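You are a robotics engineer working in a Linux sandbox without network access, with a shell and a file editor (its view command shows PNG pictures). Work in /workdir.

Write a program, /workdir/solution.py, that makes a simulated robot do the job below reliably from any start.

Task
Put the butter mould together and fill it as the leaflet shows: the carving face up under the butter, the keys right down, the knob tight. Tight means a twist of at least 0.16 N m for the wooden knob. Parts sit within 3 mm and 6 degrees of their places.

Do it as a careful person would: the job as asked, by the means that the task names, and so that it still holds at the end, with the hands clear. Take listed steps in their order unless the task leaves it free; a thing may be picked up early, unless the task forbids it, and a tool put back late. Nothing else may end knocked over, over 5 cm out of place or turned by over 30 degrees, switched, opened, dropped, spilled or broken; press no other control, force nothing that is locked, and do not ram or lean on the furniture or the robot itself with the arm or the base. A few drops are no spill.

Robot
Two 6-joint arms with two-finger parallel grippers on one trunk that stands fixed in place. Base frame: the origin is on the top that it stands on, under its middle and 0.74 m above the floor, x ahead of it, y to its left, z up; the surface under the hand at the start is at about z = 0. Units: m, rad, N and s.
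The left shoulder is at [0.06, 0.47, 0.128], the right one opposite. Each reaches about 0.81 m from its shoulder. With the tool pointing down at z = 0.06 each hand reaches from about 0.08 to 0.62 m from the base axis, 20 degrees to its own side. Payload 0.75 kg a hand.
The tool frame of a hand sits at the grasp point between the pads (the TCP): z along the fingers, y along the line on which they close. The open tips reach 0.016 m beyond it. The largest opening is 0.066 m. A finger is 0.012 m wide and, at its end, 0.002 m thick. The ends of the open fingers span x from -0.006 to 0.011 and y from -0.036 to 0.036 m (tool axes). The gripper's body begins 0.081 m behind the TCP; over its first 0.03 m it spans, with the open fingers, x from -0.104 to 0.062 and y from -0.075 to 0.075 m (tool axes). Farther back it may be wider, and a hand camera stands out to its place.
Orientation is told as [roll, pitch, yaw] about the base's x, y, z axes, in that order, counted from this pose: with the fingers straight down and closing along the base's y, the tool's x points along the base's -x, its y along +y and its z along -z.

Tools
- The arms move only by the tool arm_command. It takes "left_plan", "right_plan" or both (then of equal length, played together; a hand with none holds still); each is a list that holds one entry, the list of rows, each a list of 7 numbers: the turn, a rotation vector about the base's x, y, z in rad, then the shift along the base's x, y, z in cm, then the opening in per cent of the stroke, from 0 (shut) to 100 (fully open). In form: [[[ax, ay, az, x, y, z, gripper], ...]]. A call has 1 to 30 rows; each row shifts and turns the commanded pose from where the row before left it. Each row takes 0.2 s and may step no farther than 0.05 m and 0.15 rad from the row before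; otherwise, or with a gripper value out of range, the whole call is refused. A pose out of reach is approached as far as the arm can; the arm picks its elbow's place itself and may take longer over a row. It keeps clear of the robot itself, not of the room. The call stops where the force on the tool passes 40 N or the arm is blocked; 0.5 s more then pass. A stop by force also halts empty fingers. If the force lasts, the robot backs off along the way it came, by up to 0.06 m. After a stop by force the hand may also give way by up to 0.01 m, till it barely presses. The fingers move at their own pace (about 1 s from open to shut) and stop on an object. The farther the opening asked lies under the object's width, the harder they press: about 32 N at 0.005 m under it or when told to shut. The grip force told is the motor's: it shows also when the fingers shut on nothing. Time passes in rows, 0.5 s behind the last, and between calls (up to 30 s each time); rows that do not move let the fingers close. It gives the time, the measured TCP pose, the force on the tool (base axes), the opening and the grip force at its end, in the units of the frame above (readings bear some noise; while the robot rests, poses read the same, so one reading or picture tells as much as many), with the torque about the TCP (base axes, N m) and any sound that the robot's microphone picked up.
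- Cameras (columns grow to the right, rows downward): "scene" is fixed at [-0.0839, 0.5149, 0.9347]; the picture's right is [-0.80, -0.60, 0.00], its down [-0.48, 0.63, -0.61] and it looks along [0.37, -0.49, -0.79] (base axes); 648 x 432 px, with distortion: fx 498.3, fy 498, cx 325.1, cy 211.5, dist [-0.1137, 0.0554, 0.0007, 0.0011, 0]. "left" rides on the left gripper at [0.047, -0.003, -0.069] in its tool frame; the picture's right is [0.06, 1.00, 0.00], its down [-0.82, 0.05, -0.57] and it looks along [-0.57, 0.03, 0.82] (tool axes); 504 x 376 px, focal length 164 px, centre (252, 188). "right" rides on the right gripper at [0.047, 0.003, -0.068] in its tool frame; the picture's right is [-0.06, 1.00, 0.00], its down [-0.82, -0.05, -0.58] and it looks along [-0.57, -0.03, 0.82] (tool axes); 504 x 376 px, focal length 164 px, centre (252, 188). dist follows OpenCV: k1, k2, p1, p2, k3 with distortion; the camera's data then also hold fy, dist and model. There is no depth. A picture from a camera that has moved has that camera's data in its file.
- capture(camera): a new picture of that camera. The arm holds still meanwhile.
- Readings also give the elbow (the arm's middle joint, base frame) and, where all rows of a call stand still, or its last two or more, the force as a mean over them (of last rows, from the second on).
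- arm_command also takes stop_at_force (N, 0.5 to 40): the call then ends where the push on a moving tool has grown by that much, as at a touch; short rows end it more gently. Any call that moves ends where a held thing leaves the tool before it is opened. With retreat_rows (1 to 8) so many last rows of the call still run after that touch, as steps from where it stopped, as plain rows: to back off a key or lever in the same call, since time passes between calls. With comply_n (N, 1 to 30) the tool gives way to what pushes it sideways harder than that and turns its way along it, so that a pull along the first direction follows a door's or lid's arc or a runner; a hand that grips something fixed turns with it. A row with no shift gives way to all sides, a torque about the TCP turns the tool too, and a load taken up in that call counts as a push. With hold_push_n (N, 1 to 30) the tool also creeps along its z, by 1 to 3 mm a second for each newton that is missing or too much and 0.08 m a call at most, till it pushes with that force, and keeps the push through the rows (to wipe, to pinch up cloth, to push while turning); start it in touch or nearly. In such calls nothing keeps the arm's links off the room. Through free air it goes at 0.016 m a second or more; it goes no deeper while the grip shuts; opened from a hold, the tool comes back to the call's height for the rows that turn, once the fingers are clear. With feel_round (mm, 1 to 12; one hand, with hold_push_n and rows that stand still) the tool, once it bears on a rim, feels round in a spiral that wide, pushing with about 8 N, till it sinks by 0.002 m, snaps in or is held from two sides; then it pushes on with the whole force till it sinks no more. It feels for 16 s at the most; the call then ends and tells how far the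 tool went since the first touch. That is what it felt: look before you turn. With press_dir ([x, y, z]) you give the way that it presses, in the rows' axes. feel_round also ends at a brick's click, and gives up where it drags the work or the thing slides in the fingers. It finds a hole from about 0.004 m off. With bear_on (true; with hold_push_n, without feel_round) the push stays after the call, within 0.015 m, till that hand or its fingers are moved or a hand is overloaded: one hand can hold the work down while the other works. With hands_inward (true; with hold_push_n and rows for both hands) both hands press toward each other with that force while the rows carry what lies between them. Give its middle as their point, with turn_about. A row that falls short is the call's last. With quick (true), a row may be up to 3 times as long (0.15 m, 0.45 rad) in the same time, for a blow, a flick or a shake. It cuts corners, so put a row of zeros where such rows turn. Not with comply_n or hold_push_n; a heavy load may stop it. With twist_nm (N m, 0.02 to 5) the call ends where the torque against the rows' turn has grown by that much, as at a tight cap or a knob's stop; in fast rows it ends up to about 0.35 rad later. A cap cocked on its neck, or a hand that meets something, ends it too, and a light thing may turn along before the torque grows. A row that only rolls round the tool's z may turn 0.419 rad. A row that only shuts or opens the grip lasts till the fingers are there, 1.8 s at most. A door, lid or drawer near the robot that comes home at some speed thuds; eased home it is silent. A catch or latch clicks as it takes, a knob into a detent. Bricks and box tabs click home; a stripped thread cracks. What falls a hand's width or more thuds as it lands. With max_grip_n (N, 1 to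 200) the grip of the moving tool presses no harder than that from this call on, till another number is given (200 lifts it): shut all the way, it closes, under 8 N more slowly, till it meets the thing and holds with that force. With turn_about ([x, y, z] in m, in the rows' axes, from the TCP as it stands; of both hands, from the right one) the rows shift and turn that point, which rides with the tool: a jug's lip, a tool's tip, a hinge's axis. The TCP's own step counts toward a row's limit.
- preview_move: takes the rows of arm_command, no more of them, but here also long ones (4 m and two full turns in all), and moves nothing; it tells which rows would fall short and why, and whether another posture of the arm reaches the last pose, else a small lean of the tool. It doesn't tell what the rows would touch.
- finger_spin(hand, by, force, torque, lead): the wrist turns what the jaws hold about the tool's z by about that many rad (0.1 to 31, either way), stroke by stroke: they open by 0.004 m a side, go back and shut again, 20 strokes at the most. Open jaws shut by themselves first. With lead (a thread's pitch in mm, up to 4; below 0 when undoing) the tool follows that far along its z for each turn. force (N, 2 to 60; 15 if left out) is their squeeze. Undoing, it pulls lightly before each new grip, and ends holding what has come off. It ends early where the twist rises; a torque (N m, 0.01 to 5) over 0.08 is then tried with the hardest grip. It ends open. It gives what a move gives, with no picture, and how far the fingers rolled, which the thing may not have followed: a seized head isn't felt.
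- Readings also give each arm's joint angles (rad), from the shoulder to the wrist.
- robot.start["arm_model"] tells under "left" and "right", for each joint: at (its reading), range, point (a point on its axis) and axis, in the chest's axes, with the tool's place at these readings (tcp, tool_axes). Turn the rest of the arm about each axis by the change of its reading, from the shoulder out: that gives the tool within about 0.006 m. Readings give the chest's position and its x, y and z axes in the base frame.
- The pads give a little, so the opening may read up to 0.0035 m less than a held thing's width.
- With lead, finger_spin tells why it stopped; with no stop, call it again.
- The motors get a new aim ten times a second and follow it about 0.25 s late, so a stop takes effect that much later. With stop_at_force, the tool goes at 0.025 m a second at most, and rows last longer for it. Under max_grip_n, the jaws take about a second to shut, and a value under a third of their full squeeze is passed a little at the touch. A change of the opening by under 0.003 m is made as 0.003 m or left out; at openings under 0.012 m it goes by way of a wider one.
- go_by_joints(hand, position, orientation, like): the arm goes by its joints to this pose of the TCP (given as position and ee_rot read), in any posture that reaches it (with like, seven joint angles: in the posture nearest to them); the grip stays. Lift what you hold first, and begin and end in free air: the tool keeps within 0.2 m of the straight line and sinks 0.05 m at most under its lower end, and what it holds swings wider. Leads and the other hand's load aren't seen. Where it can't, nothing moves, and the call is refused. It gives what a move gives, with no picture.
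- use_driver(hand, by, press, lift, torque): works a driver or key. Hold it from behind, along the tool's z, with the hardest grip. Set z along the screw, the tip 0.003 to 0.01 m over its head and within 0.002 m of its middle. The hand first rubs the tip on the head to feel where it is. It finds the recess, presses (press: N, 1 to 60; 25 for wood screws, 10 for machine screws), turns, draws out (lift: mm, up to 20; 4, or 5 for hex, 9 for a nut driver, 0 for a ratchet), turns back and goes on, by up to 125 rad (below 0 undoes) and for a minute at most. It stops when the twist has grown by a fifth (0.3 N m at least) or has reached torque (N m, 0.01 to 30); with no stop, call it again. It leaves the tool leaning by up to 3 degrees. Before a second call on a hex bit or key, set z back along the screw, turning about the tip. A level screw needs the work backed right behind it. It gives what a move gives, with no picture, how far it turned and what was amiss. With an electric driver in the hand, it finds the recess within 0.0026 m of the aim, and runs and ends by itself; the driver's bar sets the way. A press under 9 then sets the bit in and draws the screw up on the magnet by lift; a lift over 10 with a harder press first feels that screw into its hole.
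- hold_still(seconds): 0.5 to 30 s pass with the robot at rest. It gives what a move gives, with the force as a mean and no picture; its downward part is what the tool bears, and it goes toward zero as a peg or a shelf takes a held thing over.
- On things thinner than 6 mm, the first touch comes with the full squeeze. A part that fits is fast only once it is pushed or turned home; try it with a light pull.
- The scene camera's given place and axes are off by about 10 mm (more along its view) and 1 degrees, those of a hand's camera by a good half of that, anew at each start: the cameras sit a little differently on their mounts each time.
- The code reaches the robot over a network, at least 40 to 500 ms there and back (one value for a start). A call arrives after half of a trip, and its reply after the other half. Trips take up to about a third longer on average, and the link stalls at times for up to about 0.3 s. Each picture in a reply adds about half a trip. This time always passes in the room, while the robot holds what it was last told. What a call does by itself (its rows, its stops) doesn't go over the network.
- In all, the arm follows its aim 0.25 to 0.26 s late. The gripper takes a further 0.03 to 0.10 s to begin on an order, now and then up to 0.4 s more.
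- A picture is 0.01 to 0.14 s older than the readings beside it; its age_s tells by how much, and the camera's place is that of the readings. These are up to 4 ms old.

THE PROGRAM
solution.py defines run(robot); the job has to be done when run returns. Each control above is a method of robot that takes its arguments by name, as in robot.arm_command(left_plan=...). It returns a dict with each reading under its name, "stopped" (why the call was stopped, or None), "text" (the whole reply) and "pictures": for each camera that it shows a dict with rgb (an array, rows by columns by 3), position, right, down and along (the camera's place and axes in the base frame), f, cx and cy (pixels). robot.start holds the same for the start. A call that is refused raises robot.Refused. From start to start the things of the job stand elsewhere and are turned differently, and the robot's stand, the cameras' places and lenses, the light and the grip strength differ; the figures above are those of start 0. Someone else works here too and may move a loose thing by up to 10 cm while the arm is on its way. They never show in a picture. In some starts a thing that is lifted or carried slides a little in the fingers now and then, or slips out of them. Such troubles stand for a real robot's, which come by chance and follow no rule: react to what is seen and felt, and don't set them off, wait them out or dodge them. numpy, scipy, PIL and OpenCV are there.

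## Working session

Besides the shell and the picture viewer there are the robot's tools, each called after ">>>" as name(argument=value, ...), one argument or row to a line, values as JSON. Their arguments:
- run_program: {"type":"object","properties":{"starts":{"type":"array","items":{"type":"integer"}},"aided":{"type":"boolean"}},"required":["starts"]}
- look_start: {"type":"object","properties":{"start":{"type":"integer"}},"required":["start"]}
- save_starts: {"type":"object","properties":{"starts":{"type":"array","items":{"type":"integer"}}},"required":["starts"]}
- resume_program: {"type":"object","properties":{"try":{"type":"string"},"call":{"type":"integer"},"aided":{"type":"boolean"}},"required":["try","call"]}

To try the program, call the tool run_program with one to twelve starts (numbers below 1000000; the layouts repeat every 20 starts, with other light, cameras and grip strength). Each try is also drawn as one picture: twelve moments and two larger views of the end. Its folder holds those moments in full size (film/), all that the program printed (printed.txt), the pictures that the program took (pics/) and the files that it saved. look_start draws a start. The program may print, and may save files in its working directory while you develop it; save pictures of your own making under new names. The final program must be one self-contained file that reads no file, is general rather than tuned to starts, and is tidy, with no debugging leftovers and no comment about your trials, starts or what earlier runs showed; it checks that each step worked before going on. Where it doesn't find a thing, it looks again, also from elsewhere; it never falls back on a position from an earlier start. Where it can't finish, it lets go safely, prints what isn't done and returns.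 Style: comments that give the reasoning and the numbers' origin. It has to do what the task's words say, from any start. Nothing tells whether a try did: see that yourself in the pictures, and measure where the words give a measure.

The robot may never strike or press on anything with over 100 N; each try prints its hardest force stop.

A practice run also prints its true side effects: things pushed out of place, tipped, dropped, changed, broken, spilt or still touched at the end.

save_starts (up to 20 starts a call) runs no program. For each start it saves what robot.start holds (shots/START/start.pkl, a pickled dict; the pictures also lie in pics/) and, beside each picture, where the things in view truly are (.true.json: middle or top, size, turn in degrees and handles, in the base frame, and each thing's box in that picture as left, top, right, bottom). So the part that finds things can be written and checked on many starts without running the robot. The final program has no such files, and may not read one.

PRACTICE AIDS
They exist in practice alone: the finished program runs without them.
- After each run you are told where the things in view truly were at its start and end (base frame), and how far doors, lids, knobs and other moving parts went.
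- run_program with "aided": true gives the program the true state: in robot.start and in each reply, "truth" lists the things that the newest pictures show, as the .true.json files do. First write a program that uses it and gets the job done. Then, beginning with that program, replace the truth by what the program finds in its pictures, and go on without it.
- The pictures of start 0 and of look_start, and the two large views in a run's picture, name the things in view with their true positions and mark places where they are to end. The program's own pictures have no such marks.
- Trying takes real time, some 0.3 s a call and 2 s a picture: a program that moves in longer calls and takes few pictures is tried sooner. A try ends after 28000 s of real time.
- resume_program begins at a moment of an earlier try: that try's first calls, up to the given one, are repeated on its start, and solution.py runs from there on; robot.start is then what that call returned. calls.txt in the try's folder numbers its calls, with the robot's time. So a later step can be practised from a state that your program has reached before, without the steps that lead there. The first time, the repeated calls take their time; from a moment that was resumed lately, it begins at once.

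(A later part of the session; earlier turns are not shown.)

```bash
cd /workdir; head -c 29000 dev/g_job.py
```

```text
# ---------------------------------------------------------------- handling the parts

class Grasp:
    """How a part is taken, across its x: the width there and the fingertips' height on it (mm).

    view gives a cost for the camera's pose in the part's frame; along lists places along the part's y,
    turns the turns (degrees) after which the part looks the same.
    """

    def __init__(self, width, height, opening, view=None, along=(0,), turns=(0, 180), force=200, tip=TIP):
        self.width, self.height, self.opening = width * MM, height * MM, opening * MM
        self.view, self.along, self.turns, self.force, self.tip = view, along, turns, force, tip

    def pose(self, flip, tilt, along=0):
        R = rot(X * tilt) @ rot(Z * flip * np.pi / 2) @ DOWN
        return pose(Y * along * MM + Z * self.height - R @ self.tip, R)


def from_aside(camera):
    """From 55 mm to one side, the camera sees past a part to its foot."""
    return max(55 - abs(camera[1, 3]) / MM, 0) / 10


def with_an_end(camera):
    """Only an end shows where a side board is along its length; the picture spans 49 degrees up and down."""
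    ends = apply(inv(camera), np.array([[0, -90, 62], [0, 90, 62]]) * MM)
    return max(np.arctan2(-ends[:, 1], ends[:, 2]).max() / DEG - 43, 0)


GRASPS = {END_BOARD: Grasp(56, 56, 66, from_aside),
          BLOCK: Grasp(54.6, 4, 66),
          SIDE_BOARD: Grasp(12, 45, 30, with_an_end, along=(-30, -20, -10, 10, 20, 30)),
          KEY: Grasp(19, 59, 36, from_aside, turns=[0]),
          BUTTER: Grasp(52, 26, 66, from_aside, force=4.5),  # it dents from about 7 N on
          PRESSER: Grasp(22, 20, 40, from_aside),
          KNOB: Grasp(36, 22, 52, turns=range(0, 360, 30), tip=TIP * Z)}
TILTS = range(-45, 46, 5)
STANDOFF = 0.06
ORIGIN = np.zeros(3)


def back(T, distance):
    """The tool's pose T, drawn back along the fingers."""
    return T @ pose(-distance * Z)


def lifted(T, height):
    return shifted(T, height * MM * Z)


class Worker(Bench):
    """Takes parts and leads them into their places. Its goals are poses in the plinth's frame.

    The arm is soft, about 1.2 N for each mm by which it is held back, and the plinth slides at 3 to 4 N.
    Its force readings are far coarser than that, so a touch is told by how far the arm lags.
    """

    def __init__(self, robot):
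        super().__init__(robot)
        self.trim = ORIGIN  # makes up for the way the arm misses its aim at present
        self.sources = {}  # where each part was taken from
        self.reviewed = True

    @property
    def held(self):
        return self.on_plinth(self.hand.load)

    # ------------------------------------------------------------ choosing a grasp

    def strain(self, hand, poses, opening, body):
        """A cost for going through these poses of the tool: infinite if one is out of reach or not clear."""
        cost, q = 0.0, None
        for T in poses:
            q = hand.solve(T, q)
            if q is None or min(q[2], q[4]) < 0.25:
                return np.inf
            # A nearly straight elbow makes the arm imprecise, and the wrist should keep off its stops.
            spare = (hand.chain.range[:, 1] - np.abs(q))[[3, 5]].min()
            cost = max(cost, 20 * (0.75 - q[2]), 10 * (0.3 - spare))
        room = min(self.room(hand, T, opening, [*self.others(body), self.leaflet, TRUNK]) for T in poses)
        return cost + max(8 - room / MM, 0) / 3 if room > 0 else np.inf

    def best_route(self, hand, body, G, routes):
        """The cost of the route that is easiest with the grasp G, and that route."""
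        def cost(route):
            poses = [self.plinth.T @ T @ G for T in route]
            return self.strain(hand, [*poses, back(poses[-1], 0.03)], GRASPS[body.shape].width + 8 * MM, body)
        return min(((cost(route), route) for route in routes), key=lambda t: t[0])

    def plan(self, hand, body, routes, tilts=TILTS):
        """The best (cost, turn of the part's own axes, grasp) for taking it along one of the routes."""
        grasp, best, options = GRASPS[body.shape], (np.inf, None, None), []
        for flip, tilt, along in itertools.product((-1, 1), tilts, grasp.along):
            G = grasp.pose(flip, tilt * DEG, along)
            options.append(((tilt / 30) ** 2 + abs(along) / 30 + (grasp.view(G @ hand.mount) if grasp.view else 0), G))
        for cost, G in sorted(options, key=lambda t: t[0]):
            if cost < best[0]:
                cost += self.best_route(hand, body, G, routes)[0]
            for turn in np.array(grasp.turns) * DEG:
                if cost < best[0]:
                    T = body.T @ pose(yaw=turn) @ G
                    here = self.strain(hand, [T, back(T, STANDOFF), lifted(T, 40)], grasp.opening, body)
                    best = min(best, (cost + here, turn, G), key=lambda t: t[0])
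        return best

    # ------------------------------------------------------------ taking

    def fetch(self, shape, routes, hands, tilts=TILTS):
        """Has the first of the hands that can do so take a loose part of this shape. Returns its route."""
        for hand in sorted(hands, key=lambda h: not h.load):
            if not hand.load:
                loose = [b for b in self.bodies if b.shape is shape and b.seat is None and b.carrier not in self.hands]
                # One that lies on the mould is in the way, so it comes first.
                loose = [b for b in loose if b.carrier] or loose
                cost, turn, G, body = min(((*self.plan(hand, b, routes, tilts), b) for b in loose), key=lambda t: t[0])
                if cost < np.inf:
                    body.T = body.T @ pose(yaw=turn)
                    self.pick(hand, body, G)
            if hand.load and hand.load.shape is shape:
                self.use(hand)
                return self.best_route(hand, hand.load, hand.grasp, routes)[1]
        raise Trouble(f"there is no way to take the {NAMES[shape]}")

    def pick(self, hand, body, G):
        grasp = GRASPS[body.shape]
        self.use(hand)
        hand.opening = grasp.opening
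        hand.sync()
        hand.travel(back(body.T @ G, STANDOFF), self.ceiling)
        self.check_loose(hand, body, spread([2, 2, 0.7], [0.5, 0.5, 2]))
        hand.move(back(body.T @ G, 0.025))
        self.check_loose(hand, body, spread([1, 1, 0.5], [0.3, 0.3, 1]))
        hand.move(body.T @ G, pace=0.005)
        if norm(gap(hand.T, body.T @ G)[:3]) > 7 * MM:
            raise Trouble(f"the fingers do not get round the {body.name}")
        self.sources.setdefault(body, body.T)
        hand.take(body, grasp.force)
        # The pads give, so the opening reads up to 3.5 mm less than the width.
        if not -4.5 * MM < hand.width - grasp.width < 2.5 * MM:
            self.lose(hand.hand_off())
            raise Trouble(f"the fingers have not closed well on the {body.name}")
        body.score = 0.75
        self.lift()
        self.look(hand)

    def lift(self):
        """Takes the load out of whatever it stands in."""
        hand, (x, y, z) = self.hand, self.held[:3, 3] / MM
        self.trim, hand.load.grounded = ORIGIN, False
        if hand.load.shape is SIDE_BOARD and abs(x) < 75 and abs(y) < 30 and z < 50:
            self.bring(shifted(self.held, (np.sign(x) * 80 - x) * MM * X))  # off the tenons
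        if hand.load.corners[:, 2].min() < self.ceiling and hand.solve(lifted(hand.T, 35), hand.q) is not None:
            hand.move(lifted(hand.T, 35), pace=0.006)

    # ------------------------------------------------------------ leading in

    def bring(self, *poses, pace=0.004, point=ORIGIN):
        """Moves the load through these poses. Returns by how many mm its point falls short of the last."""
        self.hand.move(*[self.plinth.T @ shifted(T, self.trim) @ self.hand.grasp for T in poses], pace=pace)
        return (apply(poses[-1], point) - apply(self.held, point)) / MM

    def hover(self, where):
        """Carries the load over and comes down to the pose where(), checking on the way."""
        hand, self.trim = self.hand, ORIGIN
        hand.travel(self.plinth.T @ lifted(where(), 20) @ hand.grasp, self.ceiling, sink=False)
        self.watch(hand)
        for height in (20, 0):
            if (self.held - where())[2, 3] / MM > height * 1.7:
                self.bring(lifted(where(), height), pace=0.006)
                self.watch(hand)

    def feed(self, at, way, depths, point=ORIGIN, give=2.2):
        """Leads the load along way to at(depth), depth by depth, till it lags by give (mm) or rides up."""
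        for depth in depths:
            miss = self.bring(at(depth), pace=0.0025, point=point)
            if miss @ way > give or miss[2] < -give - 1:
                break

    def enter(self, at, way, across, point=ORIGIN, needed=2.0):
        """Pecks at an opening till the load's point is seen to have gone in by so many mm.

        at(depth) gives the load's pose that deep in the opening, which it enters along way. Openings
        leave 0.5 to 1 mm to each side, and arm and pictures are each good to about 0.5 mm. So the steps
        of the run-up trim the aim, and later pecks try beside it, along the axes in across.
        """
        spots = sorted(itertools.product(range(-3, 4), repeat=len(across)), key=norm)[:13]
        for spot in [spots[0], *spots]:
            aside = 0.9 * MM * np.dot(spot, across)
            self.bring(shifted(at(-7), aside))
            for depth in (-4.5, -2):
                miss = self.bring(shifted(at(depth), aside), pace=0.0025, point=point)
                if self.hand.load.grounded:  # it is aimed too low on purpose
                    miss[2] = min(miss[2] + 2, 0)
                self.trim = np.clip(self.trim + 0.6 * miss * MM, -4 * MM, 4 * MM)
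            self.feed(lambda d: shifted(at(d), aside), way, (0.5, 3, 5.5), point)
            self.watch(self.hand)
            if (apply(self.held, point) - apply(at(0), point)) @ way > needed * MM:
                self.trim = self.trim + aside
                return
        raise Trouble(f"the {self.hand.load.name} does not go in")

    def settle(self, T, give=2.2):
        """Lowers the load to T, which it must reach, and presses it down by give (mm)."""
        height = (self.held - T)[2, 3] / MM
        depths = np.linspace(-height, give, int(abs(height) / 4) + 3)[1:]
        self.feed(lambda depth: lifted(T, -depth), -Z, depths, give=give)
        self.watch(self.hand)
        if (self.held - T)[2, 3] > 2.5 * MM:
            raise Trouble(f"the {self.hand.load.name} does not go right down")

    # ------------------------------------------------------------ letting go

    def release(self, seat, play=10 * MM):
        hand = self.hand
        hand.move(hand.T)  # so that the arm does not spring on
        body = hand.hand_off(self.plinth)
        body.seat = body.local = seat
        hand.grip(hand.width + play)
        hand.move(back(hand.T, 0.035))
        self.review([self.watch(hand)], body)

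    def review(self, views=(), newest=None):
        """Checks the newest part of the mould, and any other that does not look as it should."""
        hand = max(self.hands, key=lambda h: (not h.load, h is self.hand))
        views = [*views, self.inspect(hand)]
        covered = self.seated(BLOCK) * bool(self.seated(SIDE_BOARD)) + self.seated(BUTTER) * bool(self.seated(PRESSER))
        for body in self.seated():
            if body is newest or (body not in covered and accord(views, [body], self.others(body)) < MATCH):
                self.confirm(views, body)
        self.reviewed = True

    def set_down(self, T):
        """Stands the load at T, off the mould."""
        hand = self.hand
        self.hover(lambda: lifted(T, 8))
        self.feed(lambda depth: lifted(T, -depth), -Z, (-4, 0, 3))
        self.look(hand)
        hand.move(hand.T)
        body = hand.hand_off()
        hand.grip(GRASPS[body.shape].opening)
        hand.move(back(hand.T, 0.045))
        self.check_loose(hand, body, spread([1, 1, 0.5], [0.3, 0.3, 1]))

    def recover(self):
        """Gets the hand clear after a step has failed, and finds out whether it still has its load."""
        hand, self.reviewed = self.hand, not self.seated()
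        if hand.load:
            try:
                hand.grip(0)
            except Trouble:
                self.lose(hand.hand_off())
        if hand.load:
            self.lift()
        else:
            hand.grip(max(hand.width + 10 * MM, hand.opening))
            if apply(hand.T, TIP)[2] < self.ceiling and hand.solve(back(hand.T, 0.035), hand.q) is not None:
                hand.move(back(hand.T, 0.035))
        hand.sync()


# ---------------------------------------------------------------- the leaflet's steps

PITCH = 1.25  # mm, of the stud's thread: the knob sinks 1.05 mm in a stroke of 5.3 rad
WRIST = 2.6  # a stroke goes from this reading of the last joint to its opposite; the stops are at 3.05
RIM = 62  # mm, the mould's height above the plinth


class Job(Worker):
    def __init__(self, robot):
        super().__init__(robot)
        self.steps = [*[(END_BOARD, place(0, end * SLOT_Y, -8), self.set_end_board) for end in (-1, 1)],
                      (BLOCK, place(0, 0, 0), self.lay_block),
                      *[(SIDE_BOARD, place(side * 34, 0, 0), self.slide_side_board) for side in (1, -1)],
                      *[(KEY, place(side * 49.5, end * SLOT_Y, 8, np.arccos(side)), self.drive_key)
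                        for end in (1, -1) for side in (1, -1)],
                      (BUTTER, place(0, 0, 12), self.put_butter),
                      (PRESSER, place(0, 0, 50), self.lay_presser),
                      (KNOB, place(0, 0, 82), self.screw_knob)]

    def due(self):
        return [step for step in self.steps if all(body.seat is not step[1] for body in self.bodies)]

    def advance(self):
        """Does the next thing that is due. Tells whether there was one."""
        if not self.mapped:
            self.survey()
        elif self.lost:
            self.search(self.lost[0])
        elif not self.reviewed:
            self.review()
        elif self.due():
            _, seat, step = self.due()[0]
            step(seat)
        else:
            return False
        return True

    def set_end_board(self, seat):
        self.fetch(END_BOARD, [[lifted(seat, 25), seat]], self.hands)
        self.hover(lambda: lifted(seat, 17))
        self.enter(lambda depth: lifted(seat, 8 - depth), -Z, [X, Y])
        self.settle(seat)
        self.release(seat)

    def lay_block(self, seat):
        """Tilted, the block passes between the end boards with 2 mm to spare at each end."""
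        def tilted(angle, height):
            low = 49.4 * abs(np.sin(angle * DEG))
            return lifted(seat, height + low + 6) @ pose(R=rot(X * angle * DEG)) @ pose(-6 * MM * Z)

        routes = [[tilted(a, 68), tilted(a, 30), tilted(a, 4), tilted(a / 2, 3), seat] for a in (-22, 22)]
        route = self.fetch(BLOCK, routes, self.hands)
        self.hover(lambda: route[0])
        for T in route[1:4]:
            if norm(self.bring(T, pace=0.005)) > 5:
                raise Trouble("the carved block does not pass between the end boards")
            self.watch(self.hand)
        self.bring(lifted(seat, 2.5))
        self.settle(seat)
        self.release(seat)

    def slide_side_board(self, seat):
        """Led in askew, the board takes one tenon first; that end board then yields as it seeks the other.

        It is kept lightly pressed onto the plinth: if it rides 1 mm high, it prises up the end boards.
        """
        side, low = np.sign(seat[0, 3]), -1.5
        way = -side * X
        self.fetch(SIDE_BOARD, [[place(side * 82, 0, 30), place(side * 82, 0, 0), seat]], self.hands)
        hand = self.hand
        camera = seat @ hand.grasp @ hand.mount
        ends = sorted(self.seated(END_BOARD), key=lambda b: abs((b.seat - camera)[1, 3]))
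        mortises = [end.seat[1, 3] * Y for end in ends]

        def facing(lead, depths, height=low):
            """The board's pose so many mm onto each tenon, and in line with the lead one."""
            tips = [apply(self.on_plinth(end), np.array([side * 64, 0, 40]) * MM) + depth * MM * way
                    for end, depth in zip(ends, depths)]
            yaw = -(tips[0] - tips[1])[0] / (mortises[0] - mortises[1])[1]
            return place(*tips[lead][:2] / MM, height, yaw) @ pose(-6 * MM * way - mortises[lead])

        self.hover(lambda: facing(0, (-8, -16), 8))
        self.ground(facing(0, (-8, -16)))
        self.enter(lambda depth: facing(0, (depth, depth - 8)), way, [Y], mortises[0])
        self.enter(lambda depth: facing(1, (7.5 + depth / 3, depth)), way, [Y], mortises[1])
        self.trim = self.trim * X
        for attempt in range(5):
            # In a light grip the board stays level by itself.
            hand.grip(0, max_grip_n=10)
            self.ground(self.held)
            depth = (self.held - seat)[:3, 3] @ way / MM
            depths = np.linspace(depth, 2, int(abs(depth) / 3) + 2)[1:]
            self.feed(lambda d: lifted(shifted(seat, d * MM * way), low), way, depths, give=3)
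            self.watch(hand)
            if (seat - self.held)[:3, 3] @ way < (1 + 0.3 * attempt) * MM:
                return self.release(seat)
            # Let go for a moment, the boards drop back from wherever they have jammed.
            hand.move(hand.T)
            hand.grip(hand.width + 8 * MM)
        raise Trouble("the side board does not slide home")

    def ground(self, T):
        """Presses the load onto the plinth at T: it turns level in the fingers, and its height is known."""
        def flat(T, height):
            return place(*T[:2, 3] / MM, height, yaw_of(T))

        self.bring(flat(T, -4))
        self.hand.load.T, self.hand.load.grounded = self.plinth.T @ flat(self.held, 0), True
        self.watch(self.hand)

    def drive_key(self, seat):
        """The key's flat side goes to the board; its tapered end lets it start 1 mm farther out."""
        self.fetch(KEY, [[lifted(seat, 45) @ pose(5 * MM * X), seat]], self.hands[::-1])
        board = min(self.seated(END_BOARD), key=lambda b: abs((b.seat - seat)[1, 3]))

        def in_slot(depth):
            slot = np.array([np.sign(seat[0, 3]) * 50.5, 0, 50 - depth]) * MM
            return pose(apply(self.on_plinth(board), slot), seat[:3, :3])

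        self.hover(lambda: in_slot(-9) @ pose(4 * MM * X))
        self.enter(in_slot, -Z, [Y])
        self.settle(in_slot(34), give=4)
        self.release(seat)

    def lead_into_mould(self, shape, half, wall, T):
        """Puts one end of a part in, clear of the wall, then moves it up to that wall and lowers the other.

        half is half its length, wall how far out that end is aimed (mm; the wall is at 50), T its goal.
        """
        def tipped(end, y, z, angle):
            return place(0, end * y, z) @ pose(R=rot(-end * angle * DEG * X)) @ pose(-end * half * MM * Y)

        routes = {end: [tipped(end, 44, RIM + 25, 8), tipped(end, 44, RIM - 6, 8), T] for end in (-1, 1)}
        end = 1 if self.fetch(shape, list(routes.values()), self.hands[::-1]) is routes[1] else -1
        self.hover(lambda: tipped(end, 44, RIM + 9, 8))
        self.enter(lambda depth: tipped(end, 44, RIM - depth, 8), -Z, [X], end * half * MM * Y)
        self.bring(tipped(end, wall, RIM - 6, 8), tipped(end, wall, RIM - 8, 0), pace=0.002)
        self.watch(self.hand)
        if apply(self.held, np.outer([-half, half], MM * Y))[:, 2].max() > place(0, 0, RIM - 3)[2, 3]:
            raise Trouble(f"an end of the {NAMES[shape]} has caught on the rim")

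    def put_butter(self, seat):
        """There is no room for the fingers in the mould, so the butter slides down the last 29 mm alone."""
        low = lifted(seat, 29)
        self.lead_into_mould(BUTTER, 48, 50.5, low)
        self.settle(lifted(low, 2))
        self.release(seat, 6 * MM)

    def lay_presser(self, seat):
        self.lead_into_mould(PRESSER, 49, 51.5, seat)
        self.settle(seat)
        self.release(seat)

    def screw_knob(self, seat):
        """The wrist turns the knob, so a hand must stand upright over the stud: the nearer one."""
        hand = max(self.hands, key=lambda h: h.sign * self.plinth.T[1, 3])
        knob, grasp = next(b for b in self.bodies if b.shape is KNOB), GRASPS[KNOB]
        routes = [[lifted(seat, z) @ pose(yaw=yaw * DEG) for z in (28, 8)] for yaw in range(0, 360, 30)]
        G = grasp.pose(1, 0)
        above = self.best_route(hand, knob, G, routes)[1][0]
        first = yaw_of(above) + WRIST - hand.sign * hand.reach(self.plinth.T @ above @ G)[5]
        # The presser has 1 mm of play; a fit beyond that has taken the mould's rim for its edge.
        stud = np.clip(self.on_plinth(self.seated(PRESSER)[0])[:3, 3] * [1, 1, 0], -MM, MM)

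        def on_stud(height, turn=0.0):
            """The knob's pose so many mm above its seat, after this much of a stroke."""
            return lifted(shifted(seat, stud), height - PITCH * turn / (2 * np.pi)) @ pose(yaw=first - turn)

        def around(height, turn=0.0):
            return self.plinth.T @ on_stud(height, turn) @ G

        if knob.seat is None:
            if not hand.load and (knob.carrier in self.hands or self.plan(hand, knob, routes, [0])[0] == np.inf):
                self.hand_over(knob)
            self.fetch(KNOB, routes, [hand], [0])
            # The knob is round, so it may count as turned any way in the fingers.
            knob.local = knob.local @ pose(yaw=-yaw_of(G @ knob.local))
            self.hover(lambda: on_stud(21))
            # It slides 4.5 mm onto the stud before the thread begins.
            self.enter(lambda depth: on_stud(12 - depth), -Z, [X, Y], needed=3.0)
            hand.hand_off(self.plinth)
            knob.seat = knob.local = on_stud(8)
        else:
            self.use(hand)
            hand.opening = grasp.opening
            hand.travel(around(40), self.ceiling)
            self.watch(hand)
            hand.move(around((knob.local - seat)[2, 3] / MM))
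        height = (knob.local - seat)[2, 3] / MM
        for _ in range(12):
            if height > 1.5:
                # A light grip slips at about 0.15 N m, should the knob get to its seat early.
                hand.grip(0, max_grip_n=12)
                turned, tight = 2 * WRIST, False
                hand.move(*[around(height - 0.5, t) for t in np.linspace(0, turned, 5)[1:]], pace=0.014)
            else:
                turned, tight = self.tighten(lambda turn: around(height - 0.5, turn))
            knob.seat = knob.local = seat if tight else on_stud(height, turned)
            hand.grip(grasp.opening)
            if tight:
                hand.move(back(hand.T, 0.035))
                return self.review([self.watch(hand)], knob)
            hand.move(*[around(height - 1, t) for t in np.linspace(turned, 0, 5)[1:]], pace=0.014)
            view = self.watch(hand)
            if accord([view], [knob], self.others(knob)) < 0.4:
                self.confirm([view], knob)
            height = (knob.local - seat)[2, 3] / MM
            hand.move(around(height))
        raise Trouble("the knob does not get tight")

    def tighten(self, at):
        """Turns step by step through the tool's poses at(turn). Returns how far, and whether it is tight.

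        On its seat the knob takes 0.7 N m more for each rad. The reading includes 0.04 N m of friction
        in the wrist and has as much noise, so three readings must show 0.26 N m on average.
        """
        self.hand.grip(0, max_grip_n=30)
        turned, twists = 0.0, [0.0] * 3
        while turned < 2 * WRIST - 0.2:
            turned += 0.2 if twists[-1] < 0.12 else 0.04
            self.hand.move(at(turned), pace=0.005)
            twists.append(self.hand.twist)
            # A weak grip may slip sooner, and a little less is still tight.
            if np.mean(twists[-3:]) > 0.26 or (len(twists) > 15 and np.mean(twists[-15:]) > 0.21):
                return turned, True
        return turned, False

    def hand_over(self, body):
        """Stands a part on the free table in front of the plinth, where both hands can take it upright."""
        spots = [place(-135, y, -22, yaw * DEG) for y in (0, -40, 40) for yaw in range(0, 360, 45)]
        self.set_down(self.fetch(body.shape, [[lifted(T, 40), T] for T in spots], self.hands[::-1])[-1])

    def leave(self):
        """Puts back whatever is still held, and takes both hands away."""
        for hand in sorted(self.hands, key=lambda h: h is not self.hand):
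            if hand.load:
                with contextlib.suppress(Trouble):
                    self.use(hand)
                    self.set_down(inv(self.plinth.T) @ self.sources[hand.load])
            with contextlib.suppress(Trouble):
                self.park(hand)


def run(robot):
    job = Job(robot)
    # Each new try begins with backing off and looking; so many leave room for slips and moved parts.
    for tries in range(20):
        try:
            if tries:
                job.recover()
            while job.advance():
                pass
            break
        except Trouble as trouble:
            print(f"Trouble: {trouble}.")
    else:
        with contextlib.suppress(Trouble):
            job.recover()
    job.leave()
    missing = [NAMES[shape] for shape, _, _ in job.due()]
    print(f"Not done: {', '.join(missing)}." if missing else "The mould is together and filled, and the knob is tight.")
```

```bash
cd /workdir; tail -c +29001 dev/g_job.py
```

```text
(no output)
```

```bash
cd /workdir; cat dev/g_shape.py dev/g_models.py dev/g_vision.py
```

```text
# ---------------------------------------------------------------- shapes

def box(x, y, z):
    """The corners of a box, in mm; a single number stands for that much to either side."""
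    spans = [(-s, s) if np.isscalar(s) else s for s in (x, y, z)]
    return np.array([[a, b, c] for a in spans[0] for b in spans[1] for c in spans[2]], float)


def slab(outline, half):
    """An outline of (x, z) points, drawn out along y."""
    return np.array([[x, y, z] for x, z in outline for y in (-half, half)], float)


def turned(profile, sides=24):
    """A turned piece from (radius, z) points."""
    angles = np.arange(sides) * 2 * np.pi / sides
    return np.array([[r * np.cos(a), r * np.sin(a), z] for r, z in profile for a in angles])


def rounded(x, y, radius, levels):
    """A plate with round corners; levels are (inset, z) pairs."""
    angles = np.linspace(0, np.pi / 2, 5)
    return np.array([[sx * (x - radius + (radius - inset) * np.cos(a)),
                      sy * (y - radius + (radius - inset) * np.sin(a)), z]
                     for inset, z in levels for sx in (-1, 1) for sy in (-1, 1) for a in angles])


def rectangle(x, y, z):
    c = box(x, y, (z, z))[[0, 2, 6, 4]]
    return [(c[i], c[(i + 1) % 4]) for i in range(4)]


class Solid:
    """A convex piece: the points x with normal . x + offset <= 0 for all its faces."""

    def __init__(self, corners):
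        self.hull = ConvexHull(corners)
        planes = np.unique(self.hull.equations.round(7), axis=0)
        self.normal, self.offset = planes[:, :3], planes[:, 3]
        self.centre = corners.mean(0)
        self.radius = np.linalg.norm(corners - self.centre, axis=1).max()

    def depth(self, points):
        """How far inside the points lie (below zero: at least that far outside)."""
        return -(points @ self.normal.T + self.offset).max(1)

    def edges(self):
        h = self.hull
        for i, neighbours in enumerate(h.neighbors):
            for k, j in enumerate(neighbours):
                if j > i and h.equations[i, :3] @ h.equations[j, :3] < 0.99999:
                    a, b = h.points[np.delete(h.simplices[i], k)]
                    yield a, b, h.equations[i, :3], h.equations[j, :3]

    def hides(self, eye, points):
        """Which lines of sight pass through the piece, shrunk a little so that it spares its own edges."""
        ray = points - eye
        along = np.clip(ray @ (self.centre - eye) / (ray * ray).sum(1), 0, 1)
        near = np.linalg.norm(eye + along[:, None] * ray - self.centre, axis=1) < self.radius
        if near.any():
            slope = ray[near] @ self.normal.T + 1e-12
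            cut = -(self.normal @ eye + self.offset + 0.1 * MM) / slope
            enter = np.where(slope < 0, cut, 0).max(1)
            leave = np.where(slope > 0, cut, 1).min(1)
            near[near] = np.maximum(enter, 0) < np.minimum(leave, 1)
        return near


class Shape:
    """A rigid thing made of convex pieces (mm), with a point on each mm of its edges.

    marks are edges that lie in an upward face: the rim of a shallow slot, a sheet of paper.
    """

    def __init__(self, *pieces, marks=()):
        self.solids = [Solid(p * MM) for p in pieces]
        self.corners = np.vstack(pieces) * MM
        self.centre = (self.corners.min(0) + self.corners.max(0)) / 2
        self.radius = np.linalg.norm(self.corners - self.centre, axis=1).max()
        runs = [self._run(a * MM, b * MM, Z, Z, 1.0) for a, b in marks]
        for solid in self.solids:
            others = [s for s in self.solids if s is not solid]
            for a, b, n1, n2 in solid.edges():
                # Where faces meet at under 40 degrees, the edge shows only as an outline.
                run = self._run(a, b, n1, n2, float(n1 @ n2 < np.cos(40 * DEG)))
                # An edge is gone where another piece lies against one of its faces.
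                free = np.ones(len(run), bool)
                for face, other_face in ((n1, n2), (n2, n1)):
                    probe = run[:, :3] + 0.05 * MM * (face - unit(other_face - face * (n1 @ n2)))
                    for other in others:
                        free &= other.depth(probe) < 0
                runs.append(run[free])
        table = np.vstack(runs)
        self.points, self.steps, self.n1, self.n2 = (table[:, i:i + 3] for i in (0, 3, 6, 9))
        self.crease = table[:, 12] > 0
        self.probes = np.vstack([self.points[::3], [s.centre for s in self.solids]])  # for collision tests

    @staticmethod
    def _run(a, b, n1, n2, crease):
        count = max(1, round(norm(b - a) / MM))
        points = a + np.outer((np.arange(count) + 0.5) / count, b - a)
        return np.c_[points, np.tile(np.r_[(b - a) / count, n1, n2, crease], (count, 1))]

    def depth(self, points):
        return np.max([s.depth(points) for s in self.solids], axis=0)

    def hides(self, eye, points):
        hidden = np.zeros(len(points), bool)
        for solid in self.solids:
            hidden |= solid.hides(eye, points)
        return hidden


class Placed:
    """Something with a pose T in the base frame. If it rides on a carrier, it moves with that."""
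    carrier = None

    @property
    def T(self):
        return self.carrier.T @ self.local if self.carrier else self.local

    @T.setter
    def T(self, T):
        self.local = inv(self.carrier.T) @ T if self.carrier else T

    def ride(self, carrier):
        self.carrier, self.T = carrier, self.T


class Body(Placed):
    def __init__(self, shape, T, name=""):
        self.shape, self.T, self.name = shape, T, name
        self.seat = None  # its place in the plinth's frame, once it has been put there
        self.score = 0.0  # its support in the newest picture
        self.grounded = False  # whether a hand keeps it pressed onto the plinth

    @property
    def corners(self):
        return apply(self.T, self.shape.corners)

    def hides(self, eye, points):
        back = inv(self.T)
        return self.shape.hides(apply(back, eye), apply(back, points))

    def depth(self, points):
        return self.shape.depth(apply(inv(self.T), points))


def clearance(a, b):
    """About how far apart two bodies are; below zero, how deep they run into each other."""
    apart = norm(apply(a.T, a.shape.centre) - apply(b.T, b.shape.centre)) - a.shape.radius - b.shape.radius
    if apart > 0.03:
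        return apart
    return -max(p.depth(apply(q.T, q.shape.probes)).max() for p, q in ((a, b), (b, a)))


# ---------------------------------------------------------------- the kit
# Sizes in mm, measured in close pictures. Each part's origin is the middle of its underside,
# and its axes are those that it has in the finished mould, whose length runs along y.

SLOT_Y = 59.0
PLINTH = Shape(box(90, 110, (0, 22)),
               marks=[e for s in (-1, 1) for e in rectangle(28.6, (s * SLOT_Y - 9.6, s * SLOT_Y + 9.6), 22)])


def _end_board():
    pieces = [box(28, 9, (0, 70))]
    for s in (-1, 1):
        z = (29, 50)
        pieces += [box((s * 28, s * 39), 9, z), box((s * 55, s * 64), 9, z),
                   box((s * 39, s * 55), (4, 9), z), box((s * 39, s * 55), (-9, -4), z)]
    return Shape(*pieces)


def _side_board():
    pieces = [box(6, 90, (0, 20)), box(6, 90, (43, 62)), box(6, 49.4, (20, 43))]
    return Shape(*pieces, *[box(6, (s * 68.6, s * 90), (20, 43)) for s in (-1, 1)])


END_BOARD, SIDE_BOARD = _end_board(), _side_board()
KEY = Shape(slab([(-7.2, 0), (0, 0), (3.5, 8.5), (3.5, 34.5), (-9.5, 34.5), (-9.5, 8.5)], 3.5),
            slab([(-9.5, 34.5), (9.5, 34.5), (9.5, 66.5), (8, 70), (4, 72), (-9.5, 72)], 3.5))
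BLOCK = Shape(box(27.3, 49.4, (0, 12)))
BUTTER = Shape(rounded(26, 48, 4, [(4, 0), (1.2, 1.2), (0, 4), (0, 34), (1.2, 36.8), (4, 38)]))
PRESSER = Shape(box(27, 49, (0, 10.8)), turned([(11, 10.8), (11, 32)]), turned([(4, 32), (4, 44)], 12))
KNOB = Shape(turned([(11, 0), (11, 8)]),
             turned([(11, 8), (17.2, 15), (18, 17), (18, 29), (17, 31), (15, 32.2), (7, 33)]))
NAMES = {END_BOARD: "end board", BLOCK: "carved block", SIDE_BOARD: "side board", KEY: "key",
         BUTTER: "butter", PRESSER: "presser", KNOB: "knob"}
# One tray holds the side boards between rails; the other has holders for the keys and a sheet of paper.
RAILS = [(-100, 70), (-15, 70)]
HOLDERS = [(-112.3, y) for y in (125.1, 65.1, 5.1, -54.9)]
_TRAY = rounded(165, 175, 10, [(0, 0), (0, 10)])
MOULD_TRAY = Shape(_TRAY, *[box((x + s * 6.5, x + s * 13), (y - 40, y + 40), (10, 22))
                            for x, y in RAILS for s in (-1, 1)])
BUTTER_TRAY = Shape(_TRAY, *[box((x - 15.2, x + 8.7), (y - 9.7, y + 9.7), (10, 32)) for x, y in HOLDERS],
                    marks=rectangle((-40, 45.7), (24.4, 150.5), 10))
LEAFLET = Shape(slab([(0, 0), (124, 265), (193, 0)], 210))
TRUNK = Body(Shape(turned([(55, 0), (55, 500)], 12)), np.eye(4))  # the robot's own post and its foot


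# The gripper, in the tool's axes. The fingers were measured in the hands' pictures, with y counted
# from their gripping faces; they lean inward and touch a thing only with the last few mm.
TIP = np.array([3.2, 0, 16.3]) * MM  # between the middles of the fingers' ends
STROKE = 66 * MM


def _fingers(*pieces):
    return [Shape(*[np.vstack(p) * [1, s, 1] for p in pieces]) for s in (-1, 1)]


_END = box((-1.7, 8.2), (0, 1.55), (16.3, 16.3))
FINGERTIPS = _fingers([_END, box((-18.3, 17.4), (4.5, 22.1), (-30, -30))])
FINGERS = _fingers([_END, box((-29, 23.4), (7.5, 35.4), (-60, -60))],
                   [box((-22, 21), (6, 27), (-40, -40)), box((-29, 26), (7, 45), (-47, -80))])
# The gripper's body as the robot's description gives it, and a 42 mm housing behind the camera's lens.
PALM = Shape(box((-104, 62), 75, (-160, -81)),
             slab([(64, -57), (30, -81), (43, -100), (77, -76)], 24))


# ---------------------------------------------------------------- fitting shapes to pictures

class View(Placed):
    """A hand camera's picture; T is the camera's pose (right, down, along), which fits refine."""

    def __init__(self, picture):
        self.f, self.centre = picture["f"], np.array([picture["cx"], picture["cy"]]) - 0.5
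        axes = np.array([picture["right"], picture["down"], picture["along"]]).T
        self.T = self.told = pose(picture["position"], Rotation.from_matrix(axes).as_matrix())
        self.load(np.asarray(picture["rgb"]))

    def load(self, rgb):
        self.rgb, self.size = rgb, np.array(rgb.shape[1::-1])
        self.blind = np.zeros(rgb.shape[:2], bool)  # where the fingers are
        # Wood on wood differs more in hue than in brightness, so the hue counts extra.
        mix = np.array([[1 / 3, 1 / 3, 1 / 3], [0.9, -0.9, 0], [0.45, 0.45, -0.9]], np.float32)
        colour = cv2.GaussianBlur(rgb.astype(np.float32) @ mix.T, (0, 0), 0.7)
        self.gx = cv2.Scharr(colour, cv2.CV_32F, 1, 0) / 32
        self.gy = cv2.Scharr(colour, cv2.CV_32F, 0, 1) / 32

    def project(self, points):
        local = (points - self.T[:3, 3]) @ self.T[:3, :3]
        depth = np.maximum(local[..., 2:], 1e-4)
        return self.f * local[..., :2] / depth + self.centre, local[..., 2]

    def rays(self, uv):
        return np.c_[(uv - self.centre) / self.f, np.ones(len(uv))] @ self.T[:3, :3].T

    def shows(self, uv, depth):
        inside = (uv > 3) & (uv < self.size - 4)
        inside = inside[..., 0] & inside[..., 1] & (depth > 0.015)
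        pixel = np.where(inside[..., None], uv + 0.5, 0).astype(int)
        return inside & ~self.blind[pixel[..., 1], pixel[..., 0]]

    def covered(self, bodies):
        """Which pixels look at one of these bodies, which are close to the camera."""
        v, u = np.mgrid[1:self.size[1]:3, 1:self.size[0]:3]
        eye, rays = self.T[:3, 3], self.rays(np.c_[u.ravel(), v.ravel()])
        hidden = np.any([body.hides(eye, eye + 0.3 * rays) for body in bodies], axis=0)
        hidden = cv2.resize(hidden.reshape(u.shape).astype(np.float32), tuple(self.size)) > 0.3
        return cv2.dilate(hidden.astype(np.uint8), np.ones((3, 3))) > 0

    def contrast(self, uv):
        """A function that tells, for the normals (nx, ny) of edges at these pixels, how clearly they show.

        That is the colour's slope across the edge, less a part of its slope along it.
        """
        where = uv.astype(np.float32)
        gx, gy = (cv2.remap(g, where, None, cv2.INTER_LINEAR) for g in (self.gx, self.gy))
        xx, xy, yy = (np.einsum("...c,...c", a, b) for a, b in ((gx, gx), (gx, gy), (gy, gy)))
        return lambda nx, ny: np.sqrt(np.maximum((xx - yy) * (nx * nx - ny * ny) + 4 * xy * nx * ny, 0)
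                                      / (nx * nx + ny * ny + 1e-12))


class Edges:
    """The edge points of a body that a view shows, about `spacing` pixels apart."""

    def __init__(self, view, body, others=(), spacing=2.5):
        self.view, self.body = view, body
        s, T, eye = body.shape, body.T, view.T[:3, 3]
        to_eye = apply(inv(T), eye) - s.points
        front1, front2 = (s.n1 * to_eye).sum(1) > 0, (s.n2 * to_eye).sum(1) > 0
        index = np.flatnonzero((front1 != front2) | (front1 & s.crease))
        uv, depth = view.project(apply(T, s.points[index]))
        step = view.project(apply(T, s.points[index] + s.steps[index]))[0] - uv
        shown = view.shows(uv, depth)
        length = np.cumsum(np.linalg.norm(step, axis=1) * shown)
        keep = np.flatnonzero(shown & (np.diff(np.floor(length / spacing), prepend=0) > 0))
        for other in (body, *others):
            if len(keep):
                keep = keep[~other.hides(eye, apply(T, s.points[index[keep]]))]
        self.index, self.uv = index[keep], uv[keep]
        self.local = s.points[self.index]
        self.normal = unit(step[keep] @ np.array([[0.0, 1], [-1, 0]]))
        self.outline = (front1 != front2)[self.index]

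    def __len__(self):
        return len(self.index)

    def search(self, reach):
        """Notes up to four places across each edge point where the picture has an edge."""
        offsets = np.arange(-reach - 1, reach + 1.1, 0.5)
        uv = self.uv[:, None] + offsets[:, None] * self.normal[:, None]
        c = self.view.contrast(uv)(self.normal[:, :1], self.normal[:, 1:])
        before, peak, after = c[:, :-2], c[:, 1:-1], c[:, 2:]
        is_peak = (peak > before) & (peak >= after) & self.view.shows(uv[:, 1:-1], np.ones(peak.shape))
        place = offsets[1:-1] + 0.25 * (after - before) / np.maximum(2 * peak - before - after, 1e-6)
        # Grain and noise give slopes of 1 to 2 grey levels a pixel, true edges 4 and more.
        weight = is_peak * peak ** 2 / (peak ** 2 + 4.0 ** 2) * (1 + peak / 20)
        best = np.argsort(-weight, axis=1)[:, :4]
        self.found, self.weight = (np.take_along_axis(a, best, 1) for a in (place, weight))

    def misses(self, sigma):
        """For each point: how far (px) the picture's edge lies off, and how surely it is that edge."""
        world = apply(self.body.T, self.local)
        uv, depth = self.view.project(world)
        off = self.found - ((uv - self.uv) * self.normal).sum(1)[:, None]
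        share = self.weight * np.exp(-0.5 * (off / sigma) ** 2)
        total = share.sum(1) + 1e-9
        # How the point moves along its normal as it is shifted in the base frame.
        lean = -((uv - self.view.centre) * self.normal).sum(1)
        slope = np.c_[self.view.f * self.normal, lean] / depth[:, None] @ self.view.T[:3, :3].T
        return (share * off).sum(1) / total, total / (total + 0.2), slope, world


def matches(views, bodies, hiding=()):
    """For each edge point of the bodies: how surely the picture has an edge within about a pixel."""
    sure = [np.zeros(0)]
    for view in views:
        for body in bodies:
            edges = Edges(view, body, [o for o in (*bodies, *hiding) if o is not body])
            if len(edges):
                edges.search(2)
                sure.append(edges.misses(0.8)[1])
    return np.concatenate(sure)


def support(views, bodies, hiding=(), few=10):
    """The share of edge points that match. A few prove nothing, so as many misses are added."""
    sure = matches(views, bodies, hiding)
    return float(sure.sum() / (len(sure) + few))


def fit(views, bodies, free, reach=6, hiding=(), guess=None):
    """Moves the free views and bodies till the bodies' edges lie on those of the pictures.

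    free maps each to the covariance of its present pose. reach is how far off (px) the edges may
    lie. guess may map some to another pose to set out from. Returns the new covariances.
    """
    slot = {item: slice(6 * i, 6 * i + 6) for i, item in enumerate(free)}
    start = {item: copy.copy(item) for item in free}
    prior = block_diag(*map(np.linalg.inv, free.values()))
    for item, T in (guess or {}).items():
        item.T = T
    for reach in np.geomspace(max(reach, 2), 2, int(np.log2(max(reach, 2)) + 0.5)):
        seen = [Edges(v, b, [o for o in (*bodies, *hiding) if o is not b], max(2.5, reach / 2))
                for v in views for b in bodies if v in free or b in free or b.carrier in free]
        seen = [e for e in seen if len(e)]
        for e in seen:
            e.search(reach)
        for sigma in np.geomspace(reach / 2, max(0.5, reach / 5), 4).repeat(2):
            H = prior.copy()
            g = prior @ np.concatenate([gap(start[item].T, item.T) for item in free])
            for e in seen:
                off, sure, slope, world = e.misses(sigma)
                J = np.zeros((len(e), len(prior)))
                for item, sign in ((e.body, 1), (e.body.carrier, 1), (e.view, -1)):
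                    if item in slot:
                        J[:, slot[item]] = sign * np.c_[slope, np.cross(world - item.T[:3, 3], slope)]
                # Neighbouring points share their errors, so each counts as twice as noisy.
                weighted = J.T * (sure / (2 * sigma) ** 2)
                H += weighted @ J
                g += weighted @ off
            step = np.linalg.solve(H, g)
            for item in free:
                item.T = nudged(item.T, step[slot[item]])
    covariance = np.linalg.inv(H)
    return {item: covariance[slot[item], slot[item]] for item in free}


def best_fit(item, doubt, views, bodies, reach, hiding=(), guesses=(), judge=support):
    """Fits one view or body from its present pose and from each guess. Returns its score and covariance."""
    start, tries = item.T, []
    for T in (start, *guesses):
        item.T = start
        after = fit(views, bodies, {item: doubt}, reach, hiding, {item: T})[item]
        tries.append((judge(views, bodies, hiding), item.T, after))
    score, item.T, after = max(tries, key=lambda t: t[0])
    return score, after


def scatter(T, doubt, count):
    """Poses round T that are as widely spread as this covariance says."""
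    return [nudged(T, step) for step in np.random.default_rng(0).multivariate_normal(np.zeros(6), doubt, count)]


def likely_poses(shape, views, centre, radius, rest, yaws, count, known=()):
    """The best poses of a shape within radius of centre, by how its level rims match edges.

    They differ from the pose rest by a level shift and a yaw. The pictures are laid onto the level of
    each rim, where only things of that height line up in all. The places of known bodies are left out.
    """
    cell, turns = 2 * MM, 12
    points, steps = apply(rest, shape.points), shape.steps @ rest[:3, :3].T
    is_rim = (np.abs(shape.n1 @ rest[2, :3]) > 0.6) != (np.abs(shape.n2 @ rest[2, :3]) > 0.6)
    is_mark = (shape.n1 == shape.n2).all(1)
    rim = np.flatnonzero((is_rim | is_mark) & (np.abs(steps[:, 2]) < 1e-6))
    rim = rim[::max(1, len(rim) // 150)]
    margin = int(np.linalg.norm(points[:, :2], axis=1).max() / cell) + 2
    inner = int(radius / cell)
    axis = np.arange(-inner - margin, inner + margin + 1) * cell
    evidence = {}
    for level in np.unique(points[rim, 2].round(4)):
        ground = np.dstack(np.broadcast_arrays(centre[0] + axis[:, None], centre[1] + axis, level))
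        total, weight = np.full((turns, *ground.shape[:2]), 0.1, np.float32), 1.0
        for view in views:
            uv, depth = view.project(ground)
            shown = cv2.erode(view.shows(uv, depth).astype(np.uint8), np.ones((5, 5)))
            along_x, along_y = ((view.project(ground + d * MM)[0] - uv).astype(np.float32) for d in (X, Y))
            weight, contrast = weight + shown, view.contrast(uv)
            for k, angle in enumerate(np.arange(turns) * np.pi / turns):
                way = float(np.cos(angle)) * along_x + float(np.sin(angle)) * along_y
                c = contrast(way[..., 1], -way[..., 0])
                total[k] += cv2.dilate(c ** 2 / (c ** 2 + 6.0 ** 2), np.ones((3, 3))) * shown
        # Clutter has edges of all directions, so those that stand out from the others count most.
        evidence[level] = ((total - 0.5 * total.mean(0)) / weight).astype(np.float32)
    scores = np.zeros((len(yaws), 2 * inner + 1, 2 * inner + 1), np.float32)
    for score, yaw in zip(scores, yaws):
        for point, step in zip(apply(pose(yaw=yaw), points[rim]), steps[rim]):
            k = round((np.arctan2(step[1], step[0]) + yaw) * turns / np.pi) % turns
            i, j = margin + np.round(point[:2] / cell).astype(int)
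            score += evidence[point[2].round(4)][k, i:i + len(score), j:j + len(score)]
    places = ground[margin:-margin, margin:-margin] * [1, 1, 0]
    for body in known:
        depth = body.depth(places.reshape(-1, 3) + Z * (points[:, 2].min() + 16 * MM))
        scores[:, depth.reshape(scores.shape[1:]) > -5 * MM] = -np.inf
    poses = []
    for _ in range(count):
        k, i, j = np.unravel_index(scores.argmax(), scores.shape)
        poses.append(pose(places[i, j], yaw=yaws[k]) @ rest)
        scores[:, max(i - 5, 0):i + 6, max(j - 5, 0):j + 6] = -np.inf
    return poses
```

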